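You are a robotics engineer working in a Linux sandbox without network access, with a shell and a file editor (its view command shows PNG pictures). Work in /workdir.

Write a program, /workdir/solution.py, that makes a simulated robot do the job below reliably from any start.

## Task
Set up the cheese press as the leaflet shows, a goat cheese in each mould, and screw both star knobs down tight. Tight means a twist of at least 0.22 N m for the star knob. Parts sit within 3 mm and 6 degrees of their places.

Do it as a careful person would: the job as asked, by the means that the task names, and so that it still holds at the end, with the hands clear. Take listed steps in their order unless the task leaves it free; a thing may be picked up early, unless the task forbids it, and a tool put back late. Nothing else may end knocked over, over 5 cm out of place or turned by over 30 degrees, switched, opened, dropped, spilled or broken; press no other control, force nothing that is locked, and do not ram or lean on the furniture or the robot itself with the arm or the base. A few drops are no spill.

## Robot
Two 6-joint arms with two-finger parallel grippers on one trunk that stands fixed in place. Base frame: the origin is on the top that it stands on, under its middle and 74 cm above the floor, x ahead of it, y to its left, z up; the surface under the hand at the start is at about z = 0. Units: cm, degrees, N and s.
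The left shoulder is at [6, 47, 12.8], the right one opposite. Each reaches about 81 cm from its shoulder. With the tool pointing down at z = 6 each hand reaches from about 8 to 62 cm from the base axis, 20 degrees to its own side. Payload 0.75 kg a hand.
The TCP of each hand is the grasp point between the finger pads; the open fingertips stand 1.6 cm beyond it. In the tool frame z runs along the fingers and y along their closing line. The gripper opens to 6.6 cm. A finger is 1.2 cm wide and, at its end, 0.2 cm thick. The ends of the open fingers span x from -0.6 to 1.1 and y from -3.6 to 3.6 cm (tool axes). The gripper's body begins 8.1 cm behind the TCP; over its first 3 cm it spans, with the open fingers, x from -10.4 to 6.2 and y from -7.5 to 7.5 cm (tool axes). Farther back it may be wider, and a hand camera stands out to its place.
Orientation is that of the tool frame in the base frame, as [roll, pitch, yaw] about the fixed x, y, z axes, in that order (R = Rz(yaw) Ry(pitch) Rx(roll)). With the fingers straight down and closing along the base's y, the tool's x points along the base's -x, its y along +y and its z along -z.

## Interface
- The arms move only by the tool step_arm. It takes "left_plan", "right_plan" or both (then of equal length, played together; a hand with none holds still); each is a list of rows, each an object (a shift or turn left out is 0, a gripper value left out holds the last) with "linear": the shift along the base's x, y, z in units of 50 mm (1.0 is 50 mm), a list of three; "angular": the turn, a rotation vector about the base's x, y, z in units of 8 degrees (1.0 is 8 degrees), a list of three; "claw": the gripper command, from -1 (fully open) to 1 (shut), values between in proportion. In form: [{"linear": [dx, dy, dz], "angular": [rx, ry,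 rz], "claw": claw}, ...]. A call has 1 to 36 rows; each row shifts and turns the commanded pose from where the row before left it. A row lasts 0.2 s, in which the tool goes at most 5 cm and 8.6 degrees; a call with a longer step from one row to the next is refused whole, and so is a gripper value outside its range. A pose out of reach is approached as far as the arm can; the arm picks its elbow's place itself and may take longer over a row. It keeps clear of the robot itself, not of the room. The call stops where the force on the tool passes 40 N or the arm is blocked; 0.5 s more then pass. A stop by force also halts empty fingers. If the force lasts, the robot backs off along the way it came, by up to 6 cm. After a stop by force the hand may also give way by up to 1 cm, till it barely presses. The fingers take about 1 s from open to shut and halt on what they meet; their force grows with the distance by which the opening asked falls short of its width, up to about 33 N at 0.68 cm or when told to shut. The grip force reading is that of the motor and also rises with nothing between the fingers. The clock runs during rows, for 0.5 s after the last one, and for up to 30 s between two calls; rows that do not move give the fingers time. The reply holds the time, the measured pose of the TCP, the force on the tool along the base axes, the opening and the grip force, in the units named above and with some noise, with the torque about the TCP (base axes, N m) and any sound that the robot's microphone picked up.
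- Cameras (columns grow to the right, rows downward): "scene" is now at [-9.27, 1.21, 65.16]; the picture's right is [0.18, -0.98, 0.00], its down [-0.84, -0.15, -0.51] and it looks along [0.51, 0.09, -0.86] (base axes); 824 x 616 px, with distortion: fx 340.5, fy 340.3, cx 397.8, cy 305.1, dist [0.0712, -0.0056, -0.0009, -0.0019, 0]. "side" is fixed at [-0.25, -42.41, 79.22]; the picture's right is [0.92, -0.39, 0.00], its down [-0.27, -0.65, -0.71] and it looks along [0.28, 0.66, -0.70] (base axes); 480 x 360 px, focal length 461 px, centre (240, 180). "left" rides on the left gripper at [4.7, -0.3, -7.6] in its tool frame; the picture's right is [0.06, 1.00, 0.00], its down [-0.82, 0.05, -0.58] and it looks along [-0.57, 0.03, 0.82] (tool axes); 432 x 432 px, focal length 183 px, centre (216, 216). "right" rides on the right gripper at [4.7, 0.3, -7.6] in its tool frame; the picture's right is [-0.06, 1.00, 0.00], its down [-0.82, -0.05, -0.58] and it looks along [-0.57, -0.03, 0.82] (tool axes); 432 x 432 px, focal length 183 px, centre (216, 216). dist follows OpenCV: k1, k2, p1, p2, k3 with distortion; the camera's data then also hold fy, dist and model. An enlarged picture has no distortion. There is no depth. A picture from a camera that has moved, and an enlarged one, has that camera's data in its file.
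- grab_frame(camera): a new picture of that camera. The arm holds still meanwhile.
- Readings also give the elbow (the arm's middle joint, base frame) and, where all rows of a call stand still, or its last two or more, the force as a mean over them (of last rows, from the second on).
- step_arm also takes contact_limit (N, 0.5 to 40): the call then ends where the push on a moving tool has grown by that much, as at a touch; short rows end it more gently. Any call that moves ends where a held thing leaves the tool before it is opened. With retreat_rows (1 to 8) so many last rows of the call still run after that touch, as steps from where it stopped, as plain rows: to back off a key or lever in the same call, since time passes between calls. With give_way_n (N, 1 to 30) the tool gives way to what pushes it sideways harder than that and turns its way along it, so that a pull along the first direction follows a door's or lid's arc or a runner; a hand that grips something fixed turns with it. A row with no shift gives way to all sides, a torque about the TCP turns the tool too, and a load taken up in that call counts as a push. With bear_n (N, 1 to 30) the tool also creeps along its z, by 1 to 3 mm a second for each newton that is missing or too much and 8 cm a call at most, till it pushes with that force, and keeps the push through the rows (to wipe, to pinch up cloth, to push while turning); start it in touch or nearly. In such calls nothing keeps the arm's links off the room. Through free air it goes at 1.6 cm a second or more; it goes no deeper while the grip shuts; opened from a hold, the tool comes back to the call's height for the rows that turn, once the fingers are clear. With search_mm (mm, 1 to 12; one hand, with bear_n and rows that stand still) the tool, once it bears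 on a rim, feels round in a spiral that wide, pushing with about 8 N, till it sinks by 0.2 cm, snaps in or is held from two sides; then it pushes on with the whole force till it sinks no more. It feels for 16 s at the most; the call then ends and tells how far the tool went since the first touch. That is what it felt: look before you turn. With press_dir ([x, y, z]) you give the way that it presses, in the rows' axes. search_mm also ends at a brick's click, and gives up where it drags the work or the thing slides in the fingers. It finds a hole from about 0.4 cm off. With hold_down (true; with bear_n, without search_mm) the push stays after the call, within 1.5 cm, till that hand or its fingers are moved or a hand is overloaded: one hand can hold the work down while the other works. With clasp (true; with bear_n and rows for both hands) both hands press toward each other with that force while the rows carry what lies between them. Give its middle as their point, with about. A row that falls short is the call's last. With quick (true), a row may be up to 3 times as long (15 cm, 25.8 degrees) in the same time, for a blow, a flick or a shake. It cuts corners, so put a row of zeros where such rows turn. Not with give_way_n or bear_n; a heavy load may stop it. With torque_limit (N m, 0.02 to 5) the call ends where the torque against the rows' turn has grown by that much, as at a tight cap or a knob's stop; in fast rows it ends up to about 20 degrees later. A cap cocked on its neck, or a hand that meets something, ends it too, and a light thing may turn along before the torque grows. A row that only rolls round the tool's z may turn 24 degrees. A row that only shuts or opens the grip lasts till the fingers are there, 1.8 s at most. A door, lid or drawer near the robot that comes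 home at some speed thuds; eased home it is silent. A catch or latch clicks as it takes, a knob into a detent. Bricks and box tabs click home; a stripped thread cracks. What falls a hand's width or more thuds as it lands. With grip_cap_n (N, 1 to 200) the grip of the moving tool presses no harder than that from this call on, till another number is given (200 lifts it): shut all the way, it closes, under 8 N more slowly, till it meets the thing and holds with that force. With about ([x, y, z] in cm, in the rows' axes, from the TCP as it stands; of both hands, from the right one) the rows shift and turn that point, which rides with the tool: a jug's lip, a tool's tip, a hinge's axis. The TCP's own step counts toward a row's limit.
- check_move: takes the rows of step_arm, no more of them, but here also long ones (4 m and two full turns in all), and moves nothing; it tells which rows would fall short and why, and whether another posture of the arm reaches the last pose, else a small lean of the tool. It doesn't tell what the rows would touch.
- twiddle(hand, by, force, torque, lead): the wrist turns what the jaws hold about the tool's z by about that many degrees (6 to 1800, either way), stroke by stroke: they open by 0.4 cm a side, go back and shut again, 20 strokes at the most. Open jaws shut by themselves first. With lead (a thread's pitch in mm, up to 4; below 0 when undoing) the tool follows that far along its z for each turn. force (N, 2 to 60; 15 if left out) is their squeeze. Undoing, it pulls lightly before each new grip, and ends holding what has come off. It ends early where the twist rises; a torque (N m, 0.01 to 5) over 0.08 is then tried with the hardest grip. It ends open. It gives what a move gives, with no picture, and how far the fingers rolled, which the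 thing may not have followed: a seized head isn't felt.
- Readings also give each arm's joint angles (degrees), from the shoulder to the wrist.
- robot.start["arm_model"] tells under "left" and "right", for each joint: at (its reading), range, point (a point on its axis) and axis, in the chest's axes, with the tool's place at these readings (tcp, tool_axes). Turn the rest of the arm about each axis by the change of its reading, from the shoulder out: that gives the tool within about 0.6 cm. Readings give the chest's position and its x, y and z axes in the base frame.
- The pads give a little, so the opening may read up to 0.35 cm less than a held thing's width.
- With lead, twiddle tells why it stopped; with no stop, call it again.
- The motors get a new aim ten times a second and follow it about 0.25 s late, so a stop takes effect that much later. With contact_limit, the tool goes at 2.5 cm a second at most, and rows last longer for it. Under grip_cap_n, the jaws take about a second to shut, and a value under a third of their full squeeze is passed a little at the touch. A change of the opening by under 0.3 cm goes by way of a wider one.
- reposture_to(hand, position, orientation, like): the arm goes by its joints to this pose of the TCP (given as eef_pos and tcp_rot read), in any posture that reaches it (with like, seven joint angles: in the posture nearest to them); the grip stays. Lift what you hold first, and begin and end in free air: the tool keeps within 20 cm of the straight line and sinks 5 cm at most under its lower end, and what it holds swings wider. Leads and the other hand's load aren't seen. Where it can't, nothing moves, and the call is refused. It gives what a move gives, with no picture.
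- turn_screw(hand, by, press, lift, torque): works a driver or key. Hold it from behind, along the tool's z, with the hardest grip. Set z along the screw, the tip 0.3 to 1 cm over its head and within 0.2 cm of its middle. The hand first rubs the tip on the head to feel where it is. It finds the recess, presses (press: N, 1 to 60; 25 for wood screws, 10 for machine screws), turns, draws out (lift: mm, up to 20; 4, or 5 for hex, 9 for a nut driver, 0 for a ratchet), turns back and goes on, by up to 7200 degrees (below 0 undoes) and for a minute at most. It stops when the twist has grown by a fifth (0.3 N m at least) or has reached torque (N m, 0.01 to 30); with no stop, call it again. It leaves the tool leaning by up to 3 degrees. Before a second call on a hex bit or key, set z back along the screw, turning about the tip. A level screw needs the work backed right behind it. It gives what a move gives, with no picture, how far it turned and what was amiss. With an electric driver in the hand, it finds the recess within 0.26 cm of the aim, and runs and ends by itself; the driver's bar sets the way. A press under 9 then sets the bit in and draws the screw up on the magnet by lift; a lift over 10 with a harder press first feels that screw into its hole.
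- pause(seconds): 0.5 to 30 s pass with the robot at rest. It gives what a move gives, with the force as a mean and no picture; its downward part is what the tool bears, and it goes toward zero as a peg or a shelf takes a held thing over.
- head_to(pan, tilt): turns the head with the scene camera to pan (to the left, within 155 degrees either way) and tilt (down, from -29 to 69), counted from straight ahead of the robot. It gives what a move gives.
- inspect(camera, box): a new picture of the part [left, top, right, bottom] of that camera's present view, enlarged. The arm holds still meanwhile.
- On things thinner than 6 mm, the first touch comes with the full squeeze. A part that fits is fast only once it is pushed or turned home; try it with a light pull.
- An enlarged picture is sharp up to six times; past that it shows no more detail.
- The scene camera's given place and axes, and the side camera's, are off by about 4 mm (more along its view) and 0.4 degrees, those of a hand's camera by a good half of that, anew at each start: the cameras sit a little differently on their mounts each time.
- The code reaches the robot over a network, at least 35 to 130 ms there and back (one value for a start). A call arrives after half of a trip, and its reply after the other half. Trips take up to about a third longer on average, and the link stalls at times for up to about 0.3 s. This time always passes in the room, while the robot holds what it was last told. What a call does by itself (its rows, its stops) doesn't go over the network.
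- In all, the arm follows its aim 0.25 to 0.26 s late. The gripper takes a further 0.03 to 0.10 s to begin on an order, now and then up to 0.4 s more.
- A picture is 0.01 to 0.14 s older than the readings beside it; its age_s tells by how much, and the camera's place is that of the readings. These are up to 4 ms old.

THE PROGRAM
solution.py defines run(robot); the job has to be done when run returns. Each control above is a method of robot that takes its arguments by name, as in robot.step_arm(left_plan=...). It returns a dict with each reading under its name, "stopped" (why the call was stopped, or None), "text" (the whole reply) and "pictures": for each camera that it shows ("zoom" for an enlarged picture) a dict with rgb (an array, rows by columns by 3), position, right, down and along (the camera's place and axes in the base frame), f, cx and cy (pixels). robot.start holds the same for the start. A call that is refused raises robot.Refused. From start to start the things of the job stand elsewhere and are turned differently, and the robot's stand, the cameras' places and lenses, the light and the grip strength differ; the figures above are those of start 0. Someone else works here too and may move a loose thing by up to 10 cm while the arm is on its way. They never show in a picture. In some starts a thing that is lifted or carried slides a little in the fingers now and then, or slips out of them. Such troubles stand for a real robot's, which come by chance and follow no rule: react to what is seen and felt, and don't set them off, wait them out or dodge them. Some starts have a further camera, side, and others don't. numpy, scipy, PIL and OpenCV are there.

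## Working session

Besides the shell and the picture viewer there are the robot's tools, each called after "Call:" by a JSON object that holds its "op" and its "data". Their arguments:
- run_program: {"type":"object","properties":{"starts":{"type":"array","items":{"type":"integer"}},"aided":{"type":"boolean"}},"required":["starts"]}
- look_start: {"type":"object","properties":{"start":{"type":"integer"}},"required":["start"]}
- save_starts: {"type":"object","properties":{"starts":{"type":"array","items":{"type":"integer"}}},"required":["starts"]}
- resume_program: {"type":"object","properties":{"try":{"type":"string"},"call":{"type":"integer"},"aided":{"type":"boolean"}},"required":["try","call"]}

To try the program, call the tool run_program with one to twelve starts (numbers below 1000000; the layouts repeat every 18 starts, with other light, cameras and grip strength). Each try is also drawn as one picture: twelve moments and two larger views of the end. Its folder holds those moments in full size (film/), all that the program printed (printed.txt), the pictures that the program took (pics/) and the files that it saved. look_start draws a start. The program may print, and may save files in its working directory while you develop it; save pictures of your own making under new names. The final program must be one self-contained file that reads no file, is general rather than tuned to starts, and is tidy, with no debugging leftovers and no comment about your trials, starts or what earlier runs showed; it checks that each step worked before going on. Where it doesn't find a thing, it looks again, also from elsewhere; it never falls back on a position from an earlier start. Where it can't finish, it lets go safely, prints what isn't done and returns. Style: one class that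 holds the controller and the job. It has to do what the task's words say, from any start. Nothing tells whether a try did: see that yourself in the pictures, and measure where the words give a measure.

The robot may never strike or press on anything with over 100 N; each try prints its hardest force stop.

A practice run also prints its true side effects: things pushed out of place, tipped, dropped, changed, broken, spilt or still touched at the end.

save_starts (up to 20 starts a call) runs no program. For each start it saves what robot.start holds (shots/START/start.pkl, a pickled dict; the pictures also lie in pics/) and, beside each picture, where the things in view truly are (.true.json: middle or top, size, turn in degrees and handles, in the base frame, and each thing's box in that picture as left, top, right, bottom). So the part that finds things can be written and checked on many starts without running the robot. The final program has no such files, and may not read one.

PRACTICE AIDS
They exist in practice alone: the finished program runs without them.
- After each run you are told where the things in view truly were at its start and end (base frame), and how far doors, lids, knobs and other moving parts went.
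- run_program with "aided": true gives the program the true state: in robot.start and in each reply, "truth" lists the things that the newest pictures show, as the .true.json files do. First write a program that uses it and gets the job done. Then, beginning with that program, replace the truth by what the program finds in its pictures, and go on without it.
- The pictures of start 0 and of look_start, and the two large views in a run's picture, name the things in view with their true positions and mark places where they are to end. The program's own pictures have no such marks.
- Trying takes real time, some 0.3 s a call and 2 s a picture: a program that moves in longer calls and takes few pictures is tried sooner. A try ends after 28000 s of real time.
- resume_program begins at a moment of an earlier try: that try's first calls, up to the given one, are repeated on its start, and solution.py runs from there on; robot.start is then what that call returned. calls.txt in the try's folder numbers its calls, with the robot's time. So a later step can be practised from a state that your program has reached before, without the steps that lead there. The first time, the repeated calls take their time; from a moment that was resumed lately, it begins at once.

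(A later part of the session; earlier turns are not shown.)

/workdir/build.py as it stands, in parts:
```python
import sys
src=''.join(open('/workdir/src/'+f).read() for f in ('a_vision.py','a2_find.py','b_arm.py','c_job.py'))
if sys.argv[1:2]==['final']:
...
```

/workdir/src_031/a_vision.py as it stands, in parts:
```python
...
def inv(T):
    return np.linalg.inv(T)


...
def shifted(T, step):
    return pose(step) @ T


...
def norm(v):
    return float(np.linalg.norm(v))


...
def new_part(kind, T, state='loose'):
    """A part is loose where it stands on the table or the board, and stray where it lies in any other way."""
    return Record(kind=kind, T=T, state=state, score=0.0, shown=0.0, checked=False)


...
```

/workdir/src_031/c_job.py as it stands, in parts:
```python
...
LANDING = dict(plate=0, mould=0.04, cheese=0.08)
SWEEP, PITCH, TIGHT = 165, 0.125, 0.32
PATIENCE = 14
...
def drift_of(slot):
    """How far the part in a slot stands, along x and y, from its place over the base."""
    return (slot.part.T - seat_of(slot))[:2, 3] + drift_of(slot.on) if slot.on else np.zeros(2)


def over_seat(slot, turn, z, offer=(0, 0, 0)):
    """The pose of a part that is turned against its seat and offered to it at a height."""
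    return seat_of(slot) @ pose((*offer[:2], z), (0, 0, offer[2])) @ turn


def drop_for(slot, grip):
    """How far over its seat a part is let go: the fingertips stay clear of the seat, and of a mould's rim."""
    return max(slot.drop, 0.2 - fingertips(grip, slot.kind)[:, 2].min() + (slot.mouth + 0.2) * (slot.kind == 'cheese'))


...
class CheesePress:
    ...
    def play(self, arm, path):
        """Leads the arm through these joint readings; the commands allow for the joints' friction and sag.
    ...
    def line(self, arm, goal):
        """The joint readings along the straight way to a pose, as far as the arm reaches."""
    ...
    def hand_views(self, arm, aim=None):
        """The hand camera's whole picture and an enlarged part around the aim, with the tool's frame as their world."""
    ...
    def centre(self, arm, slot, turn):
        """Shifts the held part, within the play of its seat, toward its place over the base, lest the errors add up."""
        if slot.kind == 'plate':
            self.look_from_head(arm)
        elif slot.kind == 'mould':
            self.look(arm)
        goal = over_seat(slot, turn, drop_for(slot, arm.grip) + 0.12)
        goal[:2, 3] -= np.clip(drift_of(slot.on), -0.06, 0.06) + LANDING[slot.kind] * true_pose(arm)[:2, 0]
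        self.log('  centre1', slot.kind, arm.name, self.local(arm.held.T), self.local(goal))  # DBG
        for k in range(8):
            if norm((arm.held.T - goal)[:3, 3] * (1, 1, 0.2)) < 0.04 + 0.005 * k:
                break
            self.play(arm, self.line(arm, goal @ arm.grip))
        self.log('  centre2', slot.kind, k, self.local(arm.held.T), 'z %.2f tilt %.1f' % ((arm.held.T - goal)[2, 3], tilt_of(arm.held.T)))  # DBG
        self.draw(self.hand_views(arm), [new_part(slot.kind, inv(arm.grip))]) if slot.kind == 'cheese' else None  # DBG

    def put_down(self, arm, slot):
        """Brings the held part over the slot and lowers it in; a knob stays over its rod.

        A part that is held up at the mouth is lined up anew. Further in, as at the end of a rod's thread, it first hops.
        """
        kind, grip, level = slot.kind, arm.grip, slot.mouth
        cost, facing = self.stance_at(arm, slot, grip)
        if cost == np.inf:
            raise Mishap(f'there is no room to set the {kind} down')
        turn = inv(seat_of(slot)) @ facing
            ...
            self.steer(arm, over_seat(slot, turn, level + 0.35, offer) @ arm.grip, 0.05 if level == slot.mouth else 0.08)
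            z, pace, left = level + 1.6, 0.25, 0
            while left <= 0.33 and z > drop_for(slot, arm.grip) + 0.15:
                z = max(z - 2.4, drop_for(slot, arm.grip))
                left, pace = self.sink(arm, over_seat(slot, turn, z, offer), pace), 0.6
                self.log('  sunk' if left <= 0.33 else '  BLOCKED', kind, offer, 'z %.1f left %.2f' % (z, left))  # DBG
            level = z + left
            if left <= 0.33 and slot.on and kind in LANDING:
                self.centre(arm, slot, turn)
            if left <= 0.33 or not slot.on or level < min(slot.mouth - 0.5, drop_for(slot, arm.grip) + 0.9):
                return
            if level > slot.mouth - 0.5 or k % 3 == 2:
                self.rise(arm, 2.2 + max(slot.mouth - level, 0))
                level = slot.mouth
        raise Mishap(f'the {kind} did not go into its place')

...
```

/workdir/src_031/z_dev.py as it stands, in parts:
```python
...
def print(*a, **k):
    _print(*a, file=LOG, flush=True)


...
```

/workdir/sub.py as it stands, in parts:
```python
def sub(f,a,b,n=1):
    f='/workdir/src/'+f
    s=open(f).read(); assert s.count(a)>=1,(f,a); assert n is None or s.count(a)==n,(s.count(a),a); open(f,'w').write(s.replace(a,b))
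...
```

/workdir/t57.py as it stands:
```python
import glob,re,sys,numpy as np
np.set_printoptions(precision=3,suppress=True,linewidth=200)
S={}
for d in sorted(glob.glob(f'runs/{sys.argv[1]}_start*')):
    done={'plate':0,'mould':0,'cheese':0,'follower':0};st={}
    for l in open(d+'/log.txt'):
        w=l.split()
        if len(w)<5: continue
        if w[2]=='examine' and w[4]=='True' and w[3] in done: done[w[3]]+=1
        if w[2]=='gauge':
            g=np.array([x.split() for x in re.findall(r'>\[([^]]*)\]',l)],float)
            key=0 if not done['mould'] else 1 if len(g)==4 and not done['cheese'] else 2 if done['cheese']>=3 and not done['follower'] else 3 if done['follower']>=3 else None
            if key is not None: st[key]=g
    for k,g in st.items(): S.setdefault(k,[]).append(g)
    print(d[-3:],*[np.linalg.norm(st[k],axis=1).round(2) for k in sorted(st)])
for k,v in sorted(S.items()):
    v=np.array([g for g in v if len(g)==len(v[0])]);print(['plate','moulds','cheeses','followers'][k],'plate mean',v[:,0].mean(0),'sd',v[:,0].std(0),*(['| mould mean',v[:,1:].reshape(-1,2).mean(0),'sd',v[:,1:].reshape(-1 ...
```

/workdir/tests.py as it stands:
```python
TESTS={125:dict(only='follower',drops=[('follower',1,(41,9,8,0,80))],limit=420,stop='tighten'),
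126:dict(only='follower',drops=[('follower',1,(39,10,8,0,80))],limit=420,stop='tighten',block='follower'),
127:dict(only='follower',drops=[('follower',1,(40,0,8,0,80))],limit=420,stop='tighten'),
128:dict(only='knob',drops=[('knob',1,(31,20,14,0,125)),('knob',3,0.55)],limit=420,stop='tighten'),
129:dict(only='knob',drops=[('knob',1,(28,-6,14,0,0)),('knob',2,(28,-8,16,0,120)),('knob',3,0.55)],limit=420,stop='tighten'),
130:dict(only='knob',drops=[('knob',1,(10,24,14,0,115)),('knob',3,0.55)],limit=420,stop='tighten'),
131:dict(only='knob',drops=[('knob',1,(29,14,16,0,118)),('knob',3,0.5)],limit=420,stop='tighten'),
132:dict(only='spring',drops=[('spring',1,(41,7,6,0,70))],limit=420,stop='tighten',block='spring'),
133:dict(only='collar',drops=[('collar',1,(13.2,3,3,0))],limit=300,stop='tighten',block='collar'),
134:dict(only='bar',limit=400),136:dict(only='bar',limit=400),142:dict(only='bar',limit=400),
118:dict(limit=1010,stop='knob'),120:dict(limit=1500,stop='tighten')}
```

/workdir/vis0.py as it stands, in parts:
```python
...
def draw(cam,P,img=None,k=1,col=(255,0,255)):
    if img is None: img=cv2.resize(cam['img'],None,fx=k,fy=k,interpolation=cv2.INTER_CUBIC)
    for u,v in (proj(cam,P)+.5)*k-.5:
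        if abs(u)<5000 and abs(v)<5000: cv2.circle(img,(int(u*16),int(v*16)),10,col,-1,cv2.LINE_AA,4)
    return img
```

View /workdir/runs/031_start250/film.png

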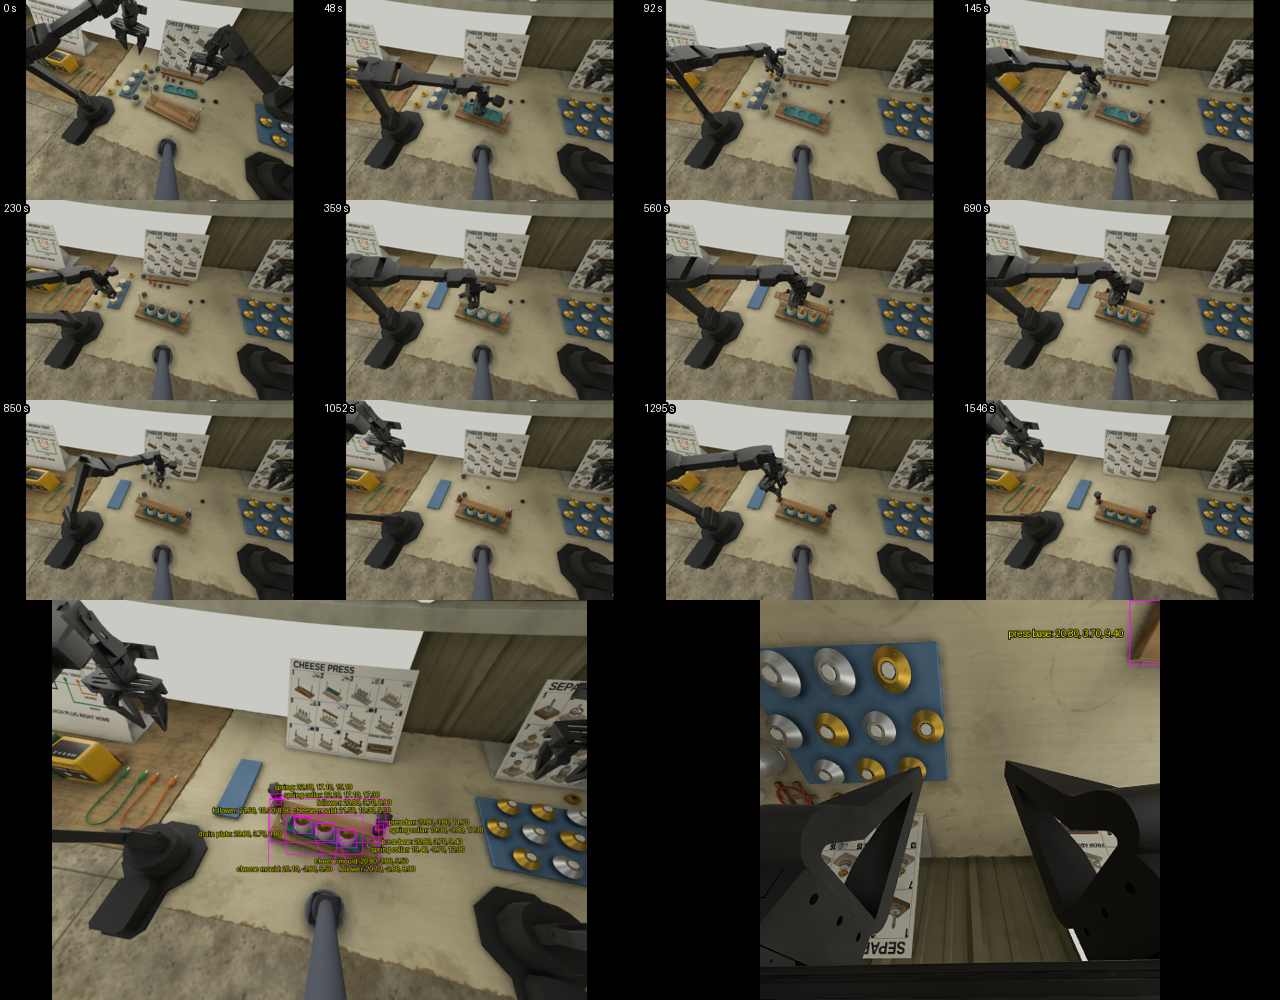

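```bash
cd /workdir; cat > ed5.py <<'EOF'
from sub import *
sub('c_job.py', "SWEEP, PITCH, TIGHT =", "FOLLOWER_PLAY = 0.13\nSWEEP, PITCH, TIGHT =")
sub('c_job.py', """    def put_down(self, arm, slot):
""", """    def draw_mould(self, arm, slot, turn):
        \"\"\"With the held follower inside it, draws a mould that its cheese has pushed aside back toward its place.\"\"\"
        mould, cheese = slot.on.part, next(s.part for s in self.slots if s.on is slot.on)
        share = 0.3 * np.clip((cheese.T - mould.T)[:2, 3], -0.2, 0.2)
        self.log('  draw0', self.local(mould.T), self.local(cheese.T), self.local(arm.held.T), mould.T[:2, 3])  # DBG
        for k in range(10):
            off = drift_of(slot.on) + share
            way = -off * (1 + FOLLOWER_PLAY / norm(off)) if norm(off) > (0.06 if k else 0.1) and k < 7 else np.zeros(2)
            if not way.any() and norm((arm.held.T - mould.T)[:2, 3]) < 0.1:
                break
            goal = shifted(over_seat(slot, turn, drop_for(slot, arm.grip)), (*way, 0))
            self.play(arm, self.line(arm, goal @ arm.grip))
            lead = (arm.held.T - mould.T)[:2, 3]
            for part in (mould, cheese):
                part.T = shifted(part.T, (*lead * (1 - FOLLOWER_PLAY / max(norm(lead), FOLLOWER_PLAY)), 0))
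            self.log('    drawn', k, self.local(goal), self.local(arm.held.T), self.local(mould.T), 'z %.2f' % (arm.held.T - goal)[2, 3])  # DBG
        self.log('  draw1', k, self.local(mould.T), self.local(cheese.T), self.local(arm.held.T))  # DBG

    def put_down(self, arm, slot):
""")
sub('c_job.py', """                self.centre(arm, slot, turn)
""", """                self.centre(arm, slot, turn)
            if left <= 0.33 and slot.on and kind == 'follower':
                self.draw_mould(arm, slot, turn)
""")
sub('c_job.py', "        self.draw(self.hand_views(arm), [new_part(slot.kind, inv(arm.grip))]) if slot.kind == 'cheese' else None  # DBG\n", "")
EOF
python3 ed5.py; python3 build.py bar; cat tests.py | cut -c1-100 | grep -n "26[0-9]"; (timeout 60 python3 mock.py 3 > /dev/null 2>&1; tail -3 mock/3/log.txt | cut -c1-200)
```

```text
 386  349    press [0. 0. 0. 0. 0. 0.] [ 0.  0.  0. -0.  0.  0.] 0.75 0.63
 386  349    gauge pl [-0.05 -0.01]>[ 0.02 -0.02] 0.89/71 mo [-0.03 -0.01]>[-0.03 -0.01] 0.81/157 mo [-0.05 -0.05]>[-0.06 -0.06] 0.79/222 mo [-0.06 -0.05]>[-0.1  -0.11] 0.79/149
END 388 348.7999999999954
```

Call:
{"op": "run_program", "data": {"starts": [260,261,262,263,264,265,266,267,268,269], "aided": false}}

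```text
start 260: the program ran to its end; ended at 517 s after 529 calls; force stops 0; side effects: none; picture: runs/032_start260/film.png
truly, at the start (base frame, cm): press base middle [16.9, 3.4, 9.4], turned -74.0 degrees; drain plate middle [33.0, 0.2, 1.5], turned -94.0 degrees; cheese mould middle [16.7, 26.0, 2.8], turned -65.0 degrees; goat cheese middle [19.0, 36.3, 3.1], turned -89.0 degrees; follower middle [20.3, 46.6, 2.0], turned -64.0 degrees; cheese mould middle [25.5, 26.5, 2.8], turned -69.0 degrees; goat cheese middle [27.0, 36.5, 3.1], turned -89.0 degrees; follower middle [28.7, 45.3, 2.0], turned -94.0 degrees; cheese mould middle [34.4, 26.5, 2.8], turned -97.0 degrees; goat cheese middle [35.0, 36.7, 3.1], turned -89.0 degrees; follower middle [37.0, 49.8, 2.0], turned -118.0 degrees; press bar middle [46.5, -0.2, 0.8], turned -91.0 degrees; spring collar middle [29.6, -21.0, 0.4], turned -103.0 degrees; spring collar middle [40.2, 3.6, 0.4], turned -81.0 degrees; spring middle [39.6, 15.4, 1.8], turned -123.0 degrees; spring collar middle [40.7, -1.5, 0.4], turned -90.0 degrees
truly, at the end (base frame, cm): press base middle [16.9, 3.4, 9.4], turned -74.0 degrees; drain plate middle [16.9, 3.4, 3.9], turned -73.0 degrees; cheese mould middle [16.9, 3.5, 5.6], turned -108.0 degrees; goat cheese middle [15.1, 9.6, 5.1], turned -86.0 degrees; follower middle [15.1, 9.8, 9.0], turned -139.0 degrees; cheese mould middle [18.8, -2.8, 5.6], turned -140.0 degrees; goat cheese middle [18.8, -2.7, 5.1], turned -128.0 degrees; follower middle [18.9, -2.8, 9.0], turned -172.0 degrees; cheese mould middle [15.1, 9.7, 5.6], turned -172.0 degrees; goat cheese middle [17.0, 3.4, 5.1], turned -150.0 degrees; follower middle [16.9, 3.5, 9.0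], turned 168.0 degrees; press bar middle [46.5, -0.2, 0.8], turned -91.0 degrees; spring collar middle [29.6, -21.0, 0.4], turned -103.0 degrees; spring collar middle [40.2, 3.6, 0.4], turned -81.0 degrees; spring middle [39.6, 15.4, 1.8], turned -123.0 degrees; spring collar middle [40.7, -1.5, 0.4], turned -90.0 degrees

start 261: the program ran to its end; ended at 457 s after 490 calls; force stops 0; side effects: none; picture: runs/032_start261/film.png
truly, at the start (base frame, cm): press base middle [20.5, 5.4, 9.4], turned -95.0 degrees; drain plate middle [33.2, -2.2, 1.5], turned -92.0 degrees; cheese mould middle [8.5, 15.8, 2.8], turned -107.0 degrees; goat cheese middle [19.1, 36.1, 3.1], turned -89.0 degrees; follower middle [19.7, 49.9, 2.0], turned -103.0 degrees; cheese mould middle [26.9, 26.1, 2.8], turned -93.0 degrees; goat cheese middle [27.1, 36.2, 3.1], turned -89.0 degrees; follower middle [28.7, 47.9, 2.0], turned -86.0 degrees; cheese mould middle [35.8, 25.8, 2.8], turned -80.0 degrees; goat cheese middle [35.1, 36.4, 3.1], turned -89.0 degrees; follower middle [46.1, 42.0, 2.0], turned -109.0 degrees; press bar middle [47.0, 0.0, 0.8], turned -93.0 degrees; spring collar middle [37.5, -16.8, 0.4], turned -60.0 degrees; spring collar middle [40.7, 3.9, 0.4], turned -94.0 degrees; spring middle [38.4, 14.2, 1.8], turned -90.0 degrees; spring collar middle [40.1, -1.5, 0.4], turned -84.0 degrees
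truly, at the end (base frame, cm): press base middle [20.5, 5.4, 9.4], turned -95.0 degrees; drain plate middle [20.6, 5.5, 3.9], turned -95.0 degrees; cheese mould middle [20.0, -1.0, 5.6], turned -98.0 degrees; goat cheese middle [20.6, 5.5, 5.1], turned -105.0 degrees; follower middle [21.0, 12.0, 9.0], turned 179.0 degrees; cheese mould middle [21.1, 12.0, 5.6], turned -83.0 degrees; goat cheese middle [20.1, -1.0, 5.1], turned -139.0 degrees; follower middle [19.9, -0.9, 9.0], turned -168.0 degrees; cheese mould middle [20.5, 5.5, 5.6], turned -113.0 degrees; goat cheese middle [21.2, 12.0, 5.1], turned -139.0 degrees; follower middle [20.4, 5.5, 9.0], turned 171.0 degrees; press bar middle [47.0, 0.0, 0.8], turned -93.0 degrees; spring collar middle [37.5, -16.8, 0.4], turned -60.0 degrees; spring collar middle [40.7, 3.9, 0.4], turned -94.0 degrees; spring middle [38.4, 14.2, 1.8], turned -90.0 degrees; spring collar middle [40.1, -1.5, 0.4], turned -84.0 degrees

start 262: the program ran to its end; ended at 483 s after 510 calls; force stops 0; side effects: none; picture: runs/032_start262/film.png
truly, at the start (base frame, cm): press base middle [20.0, 4.7, 9.4], turned -98.0 degrees; drain plate middle [34.1, 0.3, 1.5], turned -91.0 degrees; cheese mould middle [16.1, 25.5, 2.8], turned -86.0 degrees; goat cheese middle [21.3, 36.7, 3.1], turned -91.0 degrees; follower middle [10.4, 35.1, 2.0], turned -76.0 degrees; cheese mould middle [26.9, 25.7, 2.8], turned -82.0 degrees; goat cheese middle [29.3, 36.6, 3.1], turned -91.0 degrees; follower middle [28.1, 45.4, 2.0], turned -73.0 degrees; cheese mould middle [35.4, 25.3, 2.8], turned -111.0 degrees; goat cheese middle [37.3, 36.4, 3.1], turned -91.0 degrees; follower middle [37.8, 49.0, 2.0], turned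 -118.0 degrees; press bar middle [47.5, 3.3, 0.8], turned -90.0 degrees; spring collar middle [34.9, -20.0, 0.4], turned -82.0 degrees; spring collar middle [42.3, 3.6, 0.4], turned -100.0 degrees; spring middle [43.1, 14.6, 1.8], turned -76.0 degrees; spring collar middle [29.7, -16.1, 0.4], turned -122.0 degrees
truly, at the end (base frame, cm): press base middle [20.0, 4.7, 9.4], turned -98.0 degrees; drain plate middle [19.9, 4.7, 3.9], turned -98.0 degrees; cheese mould middle [19.9, 4.7, 5.6], turned -82.0 degrees; goat cheese middle [19.9, 4.8, 5.1], turned -129.0 degrees; follower middle [20.8, 11.1, 9.0], turned -68.0 degrees; cheese mould middle [20.8, 11.2, 5.6], turned -79.0 degrees; goat cheese middle [20.7, 11.1, 5.1], turned -125.0 degrees; follower middle [19.9, 4.8, 9.0], turned -143.0 degrees; cheese mould middle [19.0, -1.8, 5.6], turned -133.0 degrees; goat cheese middle [19.1, -1.8, 5.1], turned -146.0 degrees; follower middle [18.9, -1.7, 9.0], turned 159.0 degrees; press bar middle [47.5, 3.3, 0.8], turned -90.0 degrees; spring collar middle [34.9, -20.0, 0.4], turned -82.0 degrees; spring collar middle [42.3, 3.6, 0.4], turned -100.0 degrees; spring middle [43.1, 14.6, 1.8], turned -76.0 degrees; spring collar middle [29.7, -16.1, 0.4], turned -122.0 degrees

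start 263: the program ran to its end; ended at 455 s after 479 calls; force stops 0; side effects: none; picture: runs/032_start263/film.png
truly, at the start (base frame, cm): press base middle [19.4, 4.1, 9.4], turned -96.0 degrees; drain plate middle [34.5, -4.1, 1.5], turned -91.0 degrees; cheese mould middle [12.8, 25.0, 2.8], turned -87.0 degrees; goat cheese middle [20.0, 36.0, 3.1], turned -92.0 degrees; follower middle [18.6, 47.3, 2.0], turned -121.0 degrees; cheese mould middle [28.8, 25.1, 2.8], turned -83.0 degrees; goat cheese middle [28.0, 35.7, 3.1], turned -92.0 degrees; follower middle [30.1, 47.8, 2.0], turned -91.0 degrees; cheese mould middle [36.8, 24.9, 2.8], turned -106.0 degrees; goat cheese middle [36.0, 35.5, 3.1], turned -92.0 degrees; follower middle [45.4, 39.7, 2.0], turned -77.0 degrees; press bar middle [47.0, 4.5, 0.8], turned -90.0 degrees; spring collar middle [27.9, -22.7, 0.4], turned -98.0 degrees; spring collar middle [42.0, 2.9, 0.4], turned -93.0 degrees; spring middle [36.2, 15.0, 1.8], turned -99.0 degrees; spring collar middle [42.0, -2.1, 0.4], turned -74.0 degrees
truly, at the end (base frame, cm): press base middle [19.4, 4.1, 9.4], turned -96.0 degrees; drain plate middle [19.5, 4.1, 3.9], turned -96.0 degrees; cheese mould middle [19.5, 4.0, 5.6], turned -79.0 degrees; goat cheese middle [19.9, 10.7, 5.1], turned -123.0 degrees; follower middle [20.2, 10.7, 9.0], turned 174.0 degrees; cheese mould middle [18.8, -2.5, 5.6], turned -95.0 degrees; goat cheese middle [18.8, -2.3, 5.1], turned -141.0 degrees; follower middle [18.8, -2.5, 9.0], turned -172.0 degrees; cheese mould middle [20.1, 10.7, 5.6], turned -141.0 degrees; goat cheese middle [19.4, 4.1, 5.1], turned -146.0 degrees; follower middle [19.4, 4.0, 9.0], turned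 -143.0 degrees; press bar middle [47.0, 4.5, 0.8], turned -90.0 degrees; spring collar middle [27.9, -22.7, 0.4], turned -98.0 degrees; spring collar middle [42.0, 2.9, 0.4], turned -93.0 degrees; spring middle [36.2, 15.0, 1.8], turned -99.0 degrees; spring collar middle [42.0, -2.1, 0.4], turned -74.0 degrees

start 264: the program ran to its end; ended at 460 s after 500 calls; force stops 0; side effects: none; picture: runs/032_start264/film.png
truly, at the start (base frame, cm): press base middle [21.7, 2.9, 9.4], turned -94.0 degrees; drain plate middle [34.2, -0.4, 1.5], turned -88.0 degrees; cheese mould middle [6.1, 15.6, 2.8], turned -127.0 degrees; goat cheese middle [24.9, 35.5, 3.1], turned -91.0 degrees; follower middle [19.9, 49.3, 2.0], turned -98.0 degrees; cheese mould middle [29.1, 24.9, 2.8], turned -76.0 degrees; goat cheese middle [32.9, 35.3, 3.1], turned -91.0 degrees; follower middle [27.4, 44.7, 2.0], turned -71.0 degrees; cheese mould middle [37.7, 26.4, 2.8], turned -83.0 degrees; goat cheese middle [40.9, 35.2, 3.1], turned -91.0 degrees; follower middle [41.4, 46.8, 2.0], turned -115.0 degrees; press bar middle [45.9, 3.8, 0.8], turned -90.0 degrees; spring collar middle [37.7, -14.7, 0.4], turned -81.0 degrees; spring collar middle [40.8, 3.8, 0.4], turned -90.0 degrees; spring middle [40.8, 13.7, 1.8], turned -91.0 degrees; spring collar middle [40.7, -1.2, 0.4], turned -92.0 degrees
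truly, at the end (base frame, cm): press base middle [21.7, 2.9, 9.4], turned -94.0 degrees; drain plate middle [21.6, 2.9, 3.9], turned -94.0 degrees; cheese mould middle [21.6, 2.8, 5.6], turned -102.0 degrees; goat cheese middle [21.2, -4.0, 5.1], turned -136.0 degrees; follower middle [22.1, 9.5, 9.0], turned -176.0 degrees; cheese mould middle [21.3, -3.8, 5.6], turned -81.0 degrees; goat cheese middle [22.2, 9.3, 5.1], turned -121.0 degrees; follower middle [21.7, 2.8, 9.0], turned -121.0 degrees; cheese mould middle [22.1, 9.4, 5.6], turned -117.0 degrees; goat cheese middle [21.6, 2.7, 5.1], turned -136.0 degrees; follower middle [21.3, -3.7, 9.0], turned 167.0 degrees; press bar middle [45.9, 3.8, 0.8], turned -90.0 degrees; spring collar middle [37.7, -14.7, 0.4], turned -81.0 degrees; spring collar middle [40.8, 3.8, 0.4], turned -90.0 degrees; spring middle [40.8, 13.7, 1.8], turned -91.0 degrees; spring collar middle [40.7, -1.2, 0.4], turned -92.0 degrees

start 265: the program ran to its end; ended at 432 s after 469 calls; force stops 0; side effects: none; picture: runs/032_start265/film.png
truly, at the start (base frame, cm): press base middle [17.8, 5.7, 9.4], turned -94.0 degrees; drain plate middle [31.1, -4.6, 1.5], turned -84.0 degrees; cheese mould middle [14.5, 27.6, 2.8], turned -93.0 degrees; goat cheese middle [21.7, 36.6, 3.1], turned -91.0 degrees; follower middle [19.1, 49.1, 2.0], turned -125.0 degrees; cheese mould middle [23.7, 26.4, 2.8], turned -92.0 degrees; goat cheese middle [29.7, 36.4, 3.1], turned -91.0 degrees; follower middle [30.0, 46.7, 2.0], turned -87.0 degrees; cheese mould middle [35.6, 25.2, 2.8], turned -92.0 degrees; goat cheese middle [37.7, 36.2, 3.1], turned -91.0 degrees; follower middle [38.9, 46.2, 2.0], turned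 -74.0 degrees; press bar middle [47.0, 4.5, 0.8], turned -90.0 degrees; spring collar middle [41.4, -11.9, 0.4], turned -93.0 degrees; spring collar middle [39.6, 1.5, 0.4], turned -97.0 degrees; spring middle [31.1, 11.7, 1.8], turned -114.0 degrees; spring collar middle [41.6, -3.9, 0.4], turned -83.0 degrees
truly, at the end (base frame, cm): press base middle [17.8, 5.7, 9.4], turned -94.0 degrees; drain plate middle [17.8, 5.6, 3.9], turned -94.0 degrees; cheese mould middle [18.4, 12.2, 5.6], turned -127.0 degrees; goat cheese middle [17.4, -0.7, 5.1], turned -135.0 degrees; follower middle [18.3, 12.2, 9.0], turned 157.0 degrees; cheese mould middle [17.8, 5.8, 5.6], turned -83.0 degrees; goat cheese middle [18.6, 12.2, 5.1], turned -124.0 degrees; follower middle [17.4, -1.0, 9.0], turned 167.0 degrees; cheese mould middle [17.4, -0.9, 5.6], turned -111.0 degrees; goat cheese middle [17.8, 5.6, 5.1], turned -163.0 degrees; follower middle [17.9, 5.7, 9.0], turned -154.0 degrees; press bar middle [47.0, 4.5, 0.8], turned -90.0 degrees; spring collar middle [41.4, -11.9, 0.4], turned -93.0 degrees; spring collar middle [39.6, 1.5, 0.4], turned -97.0 degrees; spring middle [31.1, 11.7, 1.8], turned -114.0 degrees; spring collar middle [41.6, -3.9, 0.4], turned -83.0 degrees

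start 266: the program ran to its end; ended at 457 s after 476 calls; force stops 0; side effects: none; picture: runs/032_start266/film.png
truly, at the start (base frame, cm): press base middle [21.9, 1.3, 9.4], turned -87.0 degrees; drain plate middle [33.6, -1.4, 1.5], turned -86.0 degrees; cheese mould middle [10.9, 25.5, 2.8], turned -115.0 degrees; goat cheese middle [15.0, 36.4, 3.1], turned -90.0 degrees; follower middle [20.6, 49.2, 2.0], turned -66.0 degrees; cheese mould middle [20.2, 22.4, 2.8], turned -98.0 degrees; goat cheese middle [23.0, 36.3, 3.1], turned -90.0 degrees; follower middle [28.9, 46.9, 2.0], turned -120.0 degrees; cheese mould middle [35.1, 25.5, 2.8], turned -86.0 degrees; goat cheese middle [31.0, 36.3, 3.1], turned -90.0 degrees; follower middle [42.8, 47.6, 2.0], turned -121.0 degrees; press bar middle [46.3, 4.0, 0.8], turned -87.0 degrees; spring collar middle [31.6, -19.2, 0.4], turned -119.0 degrees; spring collar middle [40.7, 1.2, 0.4], turned -87.0 degrees; spring middle [38.9, 14.8, 1.8], turned -86.0 degrees; spring collar middle [40.7, -6.3, 0.4], turned -84.0 degrees
truly, at the end (base frame, cm): press base middle [21.9, 1.3, 9.4], turned -87.0 degrees; drain plate middle [21.9, 1.2, 3.9], turned -88.0 degrees; cheese mould middle [21.6, 7.9, 5.6], turned -98.0 degrees; goat cheese middle [22.4, -5.3, 5.1], turned 0.0 degrees; follower middle [22.3, -5.4, 9.0], turned 88.0 degrees; cheese mould middle [22.2, -5.4, 5.6], turned -158.0 degrees; goat cheese middle [21.7, 7.9, 5.1], turned -115.0 degrees; follower middle [21.6, 8.0, 9.0], turned -178.0 degrees; cheese mould middle [22.0, 1.2, 5.6], turned -113.0 degrees; goat cheese middle [22.1, 1.1, 5.1], turned -99.0 degrees; follower middle [22.1, 1.1, 9.0], turned 135.0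 degrees; press bar middle [46.3, 4.0, 0.8], turned -87.0 degrees; spring collar middle [31.6, -19.2, 0.4], turned -119.0 degrees; spring collar middle [40.7, 1.2, 0.4], turned -87.0 degrees; spring middle [38.9, 14.8, 1.8], turned -86.0 degrees; spring collar middle [40.7, -6.3, 0.4], turned -84.0 degrees

start 267: the program ran to its end; ended at 463 s after 507 calls; force stops 0; side effects: none; picture: runs/032_start267/film.png
truly, at the start (base frame, cm): press base middle [20.2, 5.6, 9.4], turned -82.0 degrees; drain plate middle [34.1, -1.0, 1.5], turned -93.0 degrees; cheese mould middle [20.7, 27.0, 2.8], turned -86.0 degrees; goat cheese middle [17.2, 35.9, 3.1], turned -90.0 degrees; follower middle [21.6, 50.0, 2.0], turned -78.0 degrees; cheese mould middle [28.2, 27.3, 2.8], turned -95.0 degrees; goat cheese middle [25.2, 36.0, 3.1], turned -90.0 degrees; follower middle [29.9, 45.3, 2.0], turned -107.0 degrees; cheese mould middle [38.6, 25.8, 2.8], turned -93.0 degrees; goat cheese middle [33.2, 36.0, 3.1], turned -90.0 degrees; follower middle [37.1, 49.2, 2.0], turned -70.0 degrees; press bar middle [45.7, 4.3, 0.8], turned -90.0 degrees; spring collar middle [35.1, -16.9, 0.4], turned -91.0 degrees; spring collar middle [40.9, 2.5, 0.4], turned -90.0 degrees; spring middle [41.0, 13.7, 1.8], turned -99.0 degrees; spring collar middle [40.9, -3.4, 0.4], turned -93.0 degrees
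truly, at the end (base frame, cm): press base middle [20.2, 5.6, 9.4], turned -82.0 degrees; drain plate middle [20.2, 5.6, 3.9], turned -82.0 degrees; cheese mould middle [19.3, 12.1, 5.6], turned -78.0 degrees; goat cheese middle [20.4, 5.6, 5.1], turned -111.0 degrees; follower middle [19.3, 12.1, 9.0], turned -145.0 degrees; cheese mould middle [20.2, 5.7, 5.6], turned -117.0 degrees; goat cheese middle [21.1, -1.0, 5.1], turned -123.0 degrees; follower middle [20.2, 5.6, 9.0], turned -174.0 degrees; cheese mould middle [21.1, -0.9, 5.6], turned -100.0 degrees; goat cheese middle [19.3, 12.1, 5.1], turned -127.0 degrees; follower middle [21.1, -0.8, 9.0], turned -142.0 degrees; press bar middle [45.7, 4.3, 0.8], turned -90.0 degrees; spring collar middle [35.1, -16.9, 0.4], turned -91.0 degrees; spring collar middle [40.9, 2.5, 0.4], turned -90.0 degrees; spring middle [41.0, 13.7, 1.8], turned -99.0 degrees; spring collar middle [40.9, -3.4, 0.4], turned -93.0 degrees

start 268: the program ran to its end; ended at 509 s after 560 calls; force stops 0; side effects: none; picture: runs/032_start268/film.png
truly, at the start (base frame, cm): press base middle [21.7, 3.9, 9.4], turned -98.0 degrees; drain plate middle [38.7, 2.5, 1.5], turned -86.0 degrees; cheese mould middle [21.0, 26.9, 2.8], turned -69.0 degrees; goat cheese middle [25.5, 36.0, 3.1], turned -90.0 degrees; follower middle [21.4, 46.6, 2.0], turned -94.0 degrees; cheese mould middle [33.9, 26.3, 2.8], turned -85.0 degrees; goat cheese middle [33.5, 36.0, 3.1], turned -90.0 degrees; follower middle [30.3, 46.1, 2.0], turned -88.0 degrees; cheese mould middle [44.3, 25.8, 2.8], turned -120.0 degrees; goat cheese middle [41.5, 36.0, 3.1], turned -90.0 degrees; follower middle [51.7, 33.4, 2.0], turned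 -81.0 degrees; press bar middle [52.0, 4.5, 0.8], turned -90.0 degrees; spring collar middle [38.5, -21.1, 0.4], turned -74.0 degrees; spring collar middle [46.0, 3.4, 0.4], turned -104.0 degrees; spring middle [45.1, 13.3, 1.8], turned -86.0 degrees; spring collar middle [36.5, -13.4, 0.4], turned -101.0 degrees
truly, at the end (base frame, cm): press base middle [21.7, 3.9, 9.4], turned -98.0 degrees; drain plate middle [21.7, 3.9, 3.9], turned -98.0 degrees; cheese mould middle [22.7, 10.5, 5.6], turned -91.0 degrees; goat cheese middle [20.7, -2.6, 5.1], turned -126.0 degrees; follower middle [21.7, 3.9, 9.0], turned -163.0 degrees; cheese mould middle [21.7, 3.9, 5.6], turned -123.0 degrees; goat cheese middle [22.6, 10.3, 5.1], turned -145.0 degrees; follower middle [22.7, 10.5, 9.0], turned -156.0 degrees; cheese mould middle [20.7, -2.6, 5.6], turned -144.0 degrees; goat cheese middle [21.8, 3.9, 5.1], turned -148.0 degrees; follower middle [20.8, -2.6, 9.0], turned -136.0 degrees; press bar middle [52.0, 4.5, 0.8], turned -90.0 degrees; spring collar middle [38.5, -21.1, 0.4], turned -74.0 degrees; spring collar middle [46.0, 3.4, 0.4], turned -104.0 degrees; spring middle [45.1, 13.3, 1.8], turned -86.0 degrees; spring collar middle [36.5, -13.4, 0.4], turned -101.0 degrees

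start 269: the program ran to its end; ended at 555 s after 538 calls; force stops 0; side effects: none; picture: runs/032_start269/film.png
truly, at the start (base frame, cm): press base middle [22.6, 0.8, 9.4], turned -91.0 degrees; drain plate middle [34.0, -1.6, 1.5], turned -88.0 degrees; cheese mould middle [21.2, 21.8, 2.8], turned -90.0 degrees; goat cheese middle [21.4, 35.6, 3.1], turned -88.0 degrees; follower middle [20.4, 49.4, 2.0], turned -114.0 degrees; cheese mould middle [28.5, 26.2, 2.8], turned -82.0 degrees; goat cheese middle [29.4, 35.9, 3.1], turned -88.0 degrees; follower middle [27.6, 47.5, 2.0], turned -88.0 degrees; cheese mould middle [41.1, 25.1, 2.8], turned -83.0 degrees; goat cheese middle [37.4, 36.3, 3.1], turned -88.0 degrees; follower middle [34.4, 50.6, 2.0], turned -86.0 degrees; press bar middle [47.0, 4.5, 0.8], turned -90.0 degrees; spring collar middle [33.5, -18.4, 0.4], turned -109.0 degrees; spring collar middle [41.2, 3.6, 0.4], turned -80.0 degrees; spring middle [30.9, 20.2, 1.8], turned -60.0 degrees; spring collar middle [41.8, -1.1, 0.4], turned -91.0 degrees
truly, at the end (base frame, cm): press base middle [22.6, 0.8, 9.4], turned -91.0 degrees; drain plate middle [22.7, 0.8, 3.9], turned -91.0 degrees; cheese mould middle [22.7, 7.5, 5.6], turned -124.0 degrees; goat cheese middle [22.6, 7.4, 5.1], turned -118.0 degrees; follower middle [22.6, 7.5, 9.0], turned 169.0 degrees; cheese mould middle [22.6, 0.9, 5.6], turned -129.0 degrees; goat cheese middle [22.6, -5.8, 5.1], turned -134.0 degrees; follower middle [22.5, -5.9, 9.0], turned -165.0 degrees; cheese mould middle [22.5, -5.9, 5.6], turned -102.0 degrees; goat cheese middle [22.5, 0.8, 5.1], turned -150.0 degrees; follower middle [22.5, 0.9, 9.0], turned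 -147.0 degrees; press bar middle [47.0, 4.5, 0.8], turned -90.0 degrees; spring collar middle [33.5, -18.4, 0.4], turned -109.0 degrees; spring collar middle [41.2, 3.6, 0.4], turned -80.0 degrees; spring middle [30.9, 20.2, 1.8], turned -60.0 degrees; spring collar middle [41.8, -1.1, 0.4], turned -91.0 degrees
```

```bash
cd /workdir; cat > t58.py <<'EOF'
import re,glob,numpy as np
np.set_printoptions(precision=2,suppress=True,linewidth=200)
# start: base(x,y,yaw), plate, moulds, cheeses, followers
D={260:((16.9,3.4,-74),(16.9,3.4),[(16.9,3.5),(18.8,-2.8),(15.1,9.7)],[(15.1,9.6),(18.8,-2.7),(17.0,3.4)],[(15.1,9.8),(18.9,-2.8),(16.9,3.5)]),
261:((20.5,5.4,-95),(20.6,5.5),[(20,-1),(21.1,12),(20.5,5.5)],[(20.6,5.5),(20.1,-1),(21.2,12)],[(21,12),(19.9,-.9),(20.4,5.5)]),
262:((20,4.7,-98),(19.9,4.7),[(19.9,4.7),(20.8,11.2),(19,-1.8)],[(19.9,4.8),(20.7,11.1),(19.1,-1.8)],[(20.8,11.1),(19.9,4.8),(18.9,-1.7)]),
263:((19.4,4.1,-96),(19.5,4.1),[(19.5,4),(18.8,-2.5),(20.1,10.7)],[(19.9,10.7),(18.8,-2.3),(19.4,4.1)],[(20.2,10.7),(18.8,-2.5),(19.4,4)]),
264:((21.7,2.9,-94),(21.6,2.9),[(21.6,2.8),(21.3,-3.8),(22.1,9.4)],[(21.2,-4),(22.2,9.3),(21.6,2.7)],[(22.1,9.5),(21.7,2.8),(21.3,-3.7)]),
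265:((17.8,5.7,-94),(17.8,5.6),[(18.4,12.2),(17.8,5.8),(17.4,-.9)],[(17.4,-.7),(18.6,12.2),(17.8,5.6)],[(18.3,12.2),(17.4,-1),(17.9,5.7)]),
266:((21.9,1.3,-87),(21.9,1.2),[(21.6,7.9),(22.2,-5.4),(22,1.2)],[(22.4,-5.3),(21.7,7.9),(22.1,1.1)],[(22.3,-5.4),(21.6,8),(22.1,1.1)]),
267:((20.2,5.6,-82),(20.2,5.6),[(19.3,12.1),(20.2,5.7),(21.1,-.9)],[(20.4,5.6),(21.1,-1),(19.3,12.1)],[(19.3,12.1),(20.2,5.6),(21.1,-.8)]),
268:((21.7,3.9,-98),(21.7,3.9),[(22.7,10.5),(21.7,3.9),(20.7,-2.6)],[(20.7,-2.6),(22.6,10.3),(21.8,3.9)],[(21.7,3.9),(22.7,10.5),(20.8,-2.6)]),
269:((22.6,.8,-91),(22.7,.8),[(22.7,7.5),(22.6,.9),(22.5,-5.9)],[(22.6,7.4),(22.6,-5.8),(22.5,.8)],[(22.6,7.5),(22.5,-5.9),(22.5,.9)])}
R=[]
for s,(b,p,*G) in D.items():
    a=np.radians(b[2]);u=-np.array([np.cos(a),np.sin(a)]);v=np.array([-np.sin(a),np.cos(a)])
    def loc(q):
        w=np.array([(np.array(q)-b[:2])@u,(np.array(q)-b[:2])@v]);i=int(round(w[0]/6.6));return i,w-(6.6*i,0)
    M,C,F=[dict(map(loc,g)) for g in G]
    L=open(f'runs/032_start{s}/log.txt').read().splitlines()
    arr=lambda l:[np.array(x.split(),float) for x in re.findall(r'\[([^]]*)\]',l)]
    g=[np.array(x.split(),float) for x in re.findall(r'>\[([^]]*)\]',[l for l in L if ' gauge ' in l][-1])]
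    d0=[arr(l) for l in L if ' draw0 ' in l];d1=[(int(l.split()[3]),arr(l)) for l in L if ' draw1 ' in l]
    for x,(k,y) in zip(d0,d1):
        i=loc(x[3])[0]
        print(s,'%2d'%i,'k',k,'est0 m',x[0],'d',x[1]-x[0],'est1 m',y[0],'| true m',M[i],'d',C[i]-M[i],'| m %.2f c %.2f f %.2f'%tuple(np.linalg.norm(z[i]) for z in(M,C,F)))
        R.append(np.r_[k,x[0],x[1]-x[0],y[0],M[i],C[i]-M[i],C[i],F[i]])
    print('   gauge',*g)
R=np.array(R);print('mean',R.mean(0),'\nsd  ',R.std(0))
rms=lambda x:np.sqrt((x**2).sum(1).mean())
print('rms est0 m %.3f true m %.3f c %.3f f %.3f'%(rms(R[:,1:3]),rms(R[:,7:9]),rms(R[:,11:13]),rms(R[:,13:15])))
print('d err',(R[:,3:5]-R[:,9:11]).mean(0),(R[:,3:5]-R[:,9:11]).std(0),[np.corrcoef(R[:,3+j],R[:,9+j])[0,1] for j in(0,1)])
P=R[:,0]>0;print('pushed',P.sum(),'true-est1',(R[P,7:9]-R[P,5:7]).mean(0),(R[P,7:9]-R[P,5:7]).std(0),'true-est0',(R[P,7:9]-R[P,1:3]).std(0),'unpushed',(R[~P,7:9]-R[~P,5:7]).mean(0),(R[~P,7:9]-R[~P,5:7]).std(0))
EOF
python3 t58.py; python3 t57.py 032 | tail -14; grep -h "MISHAP\|Traceback" runs/032_start*/log.txt; grep -h BLOCKED runs/032_start*/log.txt | awk '{print $4}' | sort | uniq -c
```

```text
260 -1 k 6 est0 m [0.17 0.04] d [0.1  0.03] est1 m [-0.    0.02] | true m [0.12 0.12] d [0.1  0.03] | m 0.17 c 0.26 f 0.23
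260  0 k 0 est0 m [0.08 0.05] d [ 0.   -0.01] est1 m [0.08 0.05] | true m [0.1  0.03] d [-0.12  0.07] | m 0.10 c 0.10 f 0.10
260  1 k 5 est0 m [-0.04 -0.19] d [-0.2  -0.04] est1 m [0.06 0.01] | true m [-0.05  0.01] d [-0.1  -0.03] | m 0.05 c 0.15 f 0.06
   gauge [ 0.05 -0.04] [ 0.02 -0.02] [ 0.18 -0.02] [ 0.17 -0.05]
261 -1 k 6 est0 m [0.02 0.08] d [0.01 0.16] est1 m [ 0.03 -0.02] | true m [0.18 0.06] d [0.01 0.1 ] | m 0.19 c 0.25 f 0.28
261  0 k 3 est0 m [ 0.14 -0.08] d [0.03 0.02] est1 m [ 0.03 -0.03] | true m [ 0.1  -0.01] d [0.01 0.1 ] | m 0.10 c 0.14 f 0.14
261  1 k 2 est0 m [ 0.14 -0.08] d [-0.09  0.21] est1 m [ 0.06 -0.03] | true m [0.03 0.02] d [0.01 0.1 ] | m 0.04 c 0.13 f 0.08
   gauge [0.08 0.01] [ 0.18 -0.11] [-0.05 -0.08] [ 0.07 -0.09]
262 -1 k 5 est0 m [0.01 0.04] d [0.05 0.15] est1 m [-0.02 -0.06] | true m [ 0.02 -0.09] d [0.01 0.1 ] | m 0.09 c 0.04 f 0.23
262  0 k 0 est0 m [ 0.04 -0.01] d [ 0.08 -0.06] est1 m [ 0.04 -0.01] | true m [-0.01 -0.1 ] d [ 0.1  -0.01] | m 0.10 c 0.14 f 0.14
262  1 k 0 est0 m [ 0.01 -0.06] d [-0.16 -0.07] est1 m [ 0.01 -0.06] | true m [-0.05 -0.11] d [-0.11 -0.09] | m 0.12 c 0.26 f 0.18
   gauge [0.08 0.  ] [ 0.12 -0.19] [-0.   -0.09] [ 0.04 -0.13]
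263 -1 k 5 est0 m [0.06 0.05] d [0.11 0.05] est1 m [-0.04  0.02] | true m [-0.03  0.09] d [ 0.2  -0.02] | m 0.10 c 0.19 f 0.10
263  0 k 0 est0 m [-0.05  0.02] d [ 0.07 -0.02] est1 m [-0.05  0.02] | true m [-0.09  0.11] d [ 0.09 -0.11] | m 0.14 c 0.00 f 0.10
263  1 k 0 est0 m [ 0.01 -0.05] d [-0.03 -0.13] est1 m [ 0.01 -0.05] | true m [0.04 0.01] d [-0.02 -0.2 ] | m 0.04 c 0.19 f 0.12
   gauge [-0.05  0.03] [-0.07 -0.01] [ 0.   -0.06] [ 0.02 -0.05]
264 -1 k 7 est0 m [-0.04  0.05] d [-0.12 -0.11] est1 m [-0.05  0.09] | true m [-0.11  0.07] d [-0.21 -0.09] | m 0.13 c 0.32 f 0.06
264  0 k 0 est0 m [-0.02 -0.05] d [-0.13 -0.02] est1 m [-0.02 -0.05] | true m [-0.11 -0.09] d [-0.1   0.01] | m 0.14 c 0.22 f 0.10
264  1 k 0 est0 m [-0.06 -0.05] d [-0.09  0.13] est1 m [-0.06 -0.05] | true m [-0.09 -0.05] d [-0.09  0.11] | m 0.10 c 0.19 f 0.06
   gauge [0.07 0.01] [-0.07 -0.06] [-0.07  0.05] [-0.04 -0.09]
265 -1 k 0 est0 m [0.01 0.03] d [0.17 0.  ] est1 m [0.01 0.03] | true m [-0.01  0.06] d [ 0.2  -0.01] | m 0.06 c 0.19 f 0.13
265  0 k 2 est0 m [-0.11  0.07] d [-0.19  0.05] est1 m [ 0.04 -0.01] | true m [ 0.1  -0.01] d [-0.2   0.01] | m 0.10 c 0.10 f 0.10
265  1 k 0 est0 m [-0.   0.1] d [-0.08 -0.02] est1 m [-0.   0.1] | true m [-0.07  0.15] d [0.01 0.2 ] | m 0.16 c 0.35 f 0.09
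   gauge [-0.02  0.02] [-0.01  0.07] [0.06 0.02] [ 0.1  -0.05]
266  1 k 0 est0 m [ 0.02 -0.09] d [-0.02  0.15] est1 m [ 0.02 -0.09] | true m [0.01 0.05] d [-0.01  0.1 ] | m 0.05 c 0.15 f 0.12
266  0 k 6 est0 m [-0.02 -0.14] d [0.02 0.03] est1 m [-0.03  0.04] | true m [-0.11  0.09] d [-0.11  0.09] | m 0.14 c 0.28 f 0.28
266 -1 k 2 est0 m [ 0.08 -0.06] d [0.09 0.28] est1 m [-0.03 -0.04] | true m [-0.11 -0.05] d [0.09 0.2 ] | m 0.12 c 0.15 f 0.12
   gauge [0.03 0.02] [ 0.01 -0.13] [-0.06 -0.11] [-0.1  -0.04]
267 -1 k 0 est0 m [0.03 0.04] d [-0.18 -0.13] est1 m [0.03 0.04] | true m [ 0.04 -0.01] d [-0.1  -0.01] | m 0.04 c 0.07 f 0.14
267  0 k 3 est0 m [-0.05  0.02] d [-0.1  -0.04] est1 m [-0.  0.] | true m [0.1  0.01] d [-0.13  0.18] | m 0.10 c 0.20 f 0.00
267  1 k 3 est0 m [0.01 0.06] d [-0.11 -0.05] est1 m [0.01 0.03] | true m [-0.04  0.01] d [0. 0.] | m 0.04 c 0.04 f 0.04
   gauge [-0.04  0.02] [-0.04 -0.09] [ 0.06 -0.1 ] [ 0.08 -0.06]
268 -1 k 2 est0 m [0.03 0.03] d [ 0.   -0.05] est1 m [0.04 0.02] | true m [ 0.02 -0.09] d [0. 0.] | m 0.09 c 0.09 f 0.04
268  0 k 4 est0 m [0.04 0.03] d [-0.06  0.2 ] est1 m [ 0.   -0.02] | true m [0. 0.] d [0.01 0.1 ] | m 0.00 c 0.10 f 0.00
268  1 k 7 est0 m [-0.09 -0.11] d [-0.19 -0.08] est1 m [0.1  0.05] | true m [0.07 0.07] d [-0.21 -0.07] | m 0.10 c 0.14 f 0.10
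   gauge [0.06 0.08] [ 0.08 -0.08] [0.06 0.03] [ 0.12 -0.07]
269 -1 k 9 est0 m [0.1  0.11] d [0.05 0.1 ] est1 m [-0.1  -0.03] | true m [-0.1   0.02] d [0.1 0.1] | m 0.10 c 0.12 f 0.10
269  0 k 2 est0 m [-0.05  0.07] d [-0.12 -0.06] est1 m [ 0.08 -0.01] | true m [ 0.1 -0. ] d [-0.1 -0.1] | m 0.10 c 0.10 f 0.14
269  1 k 4 est0 m [0.03 0.03] d [-0.06 -0.08] est1 m [ 0.05 -0.01] | true m [ 0.1  -0.02] d [-0.1 -0.1] | m 0.10 c 0.12 f 0.15
   gauge [0.01 0.03] [ 0.05 -0.07] [-0.04 -0.08] [ 0.1  -0.11]
mean [ 2.77  0.02 -0.   -0.04  0.02  0.01 -0.    0.01  0.01 -0.03  0.03 -0.02  0.04  0.01  0.01] 
sd   [2.65 0.07 0.07 0.1  0.11 0.04 0.04 0.08 0.07 0.11 0.1  0.12 0.12 0.1  0.09]
rms est0 m 0.100 true m 0.106 c 0.179 f 0.136
d err [-0.01 -0.01] [0.06 0.08] [np.float64(0.8362660476215837), np.float64(0.6878271471859364)]
pushed 19 true-est1 [0.01 0.02] [0.07 0.05] true-est0 [0.12 0.1 ] unpushed [-0.03  0.01] [0.04 0.07]
260 [0.09] [0.04 0.08 0.11 0.1 ] [0.06 0.21 0.16 0.09] [0.06 0.03 0.18 0.18]
261 [0.12] [0.12 0.02 0.15 0.07] [0.09 0.04 0.16 0.15] [0.08 0.21 0.09 0.11]
262 [0.05] [0.08 0.07 0.09 0.06] [0.1  0.02 0.08 0.06] [0.08 0.22 0.09 0.14]
263 [0.13] [0.07 0.08 0.03 0.15] [0.07 0.07 0.04 0.04] [0.06 0.07 0.06 0.05]
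264 [0.04] [0.04 0.13 0.15 0.12] [0.07 0.08 0.07 0.09] [0.07 0.09 0.09 0.1 ]
265 [0.09] [0.01 0.01 0.08 0.  ] [0.03 0.08 0.02 0.15] [0.03 0.07 0.06 0.11]
266 [0.06] [0.03 0.15 0.13 0.13] [0.03 0.12 0.11 0.17] [0.04 0.13 0.13 0.11]
267 [0.05] [0.06 0.03 0.08 0.16] [0.01 0.04 0.12 0.12] [0.04 0.1  0.12 0.1 ]
268 [0.1] [0.09 0.13 0.06 0.02] [0.09 0.05 0.17 0.03] [0.1  0.11 0.07 0.14]
269 [0.09] [0.03 0.04 0.09 0.11] [0.03 0.04 0.11 0.11] [0.03 0.09 0.09 0.15]
plate plate mean [0.03 0.02] sd [0.034 0.073]
moulds plate mean [0.024 0.026] sd [0.049 0.025] | mould mean [ 0.008 -0.028] sd [0.066 0.068] rms 0.099
cheeses plate mean [0.034 0.021] sd [0.047 0.024] | mould mean [-0.    -0.036] sd [0.075 0.066] rms 0.107
followers plate mean [0.027 0.018] sd [0.047 0.028] | mould mean [ 0.032 -0.062] sd [0.078 0.055] rms 0.118
 111  107 MISHAP the mould is not where it was
  69   70 MISHAP the mould is not where it was
      3 follower
      1 mould
      3 plate
```

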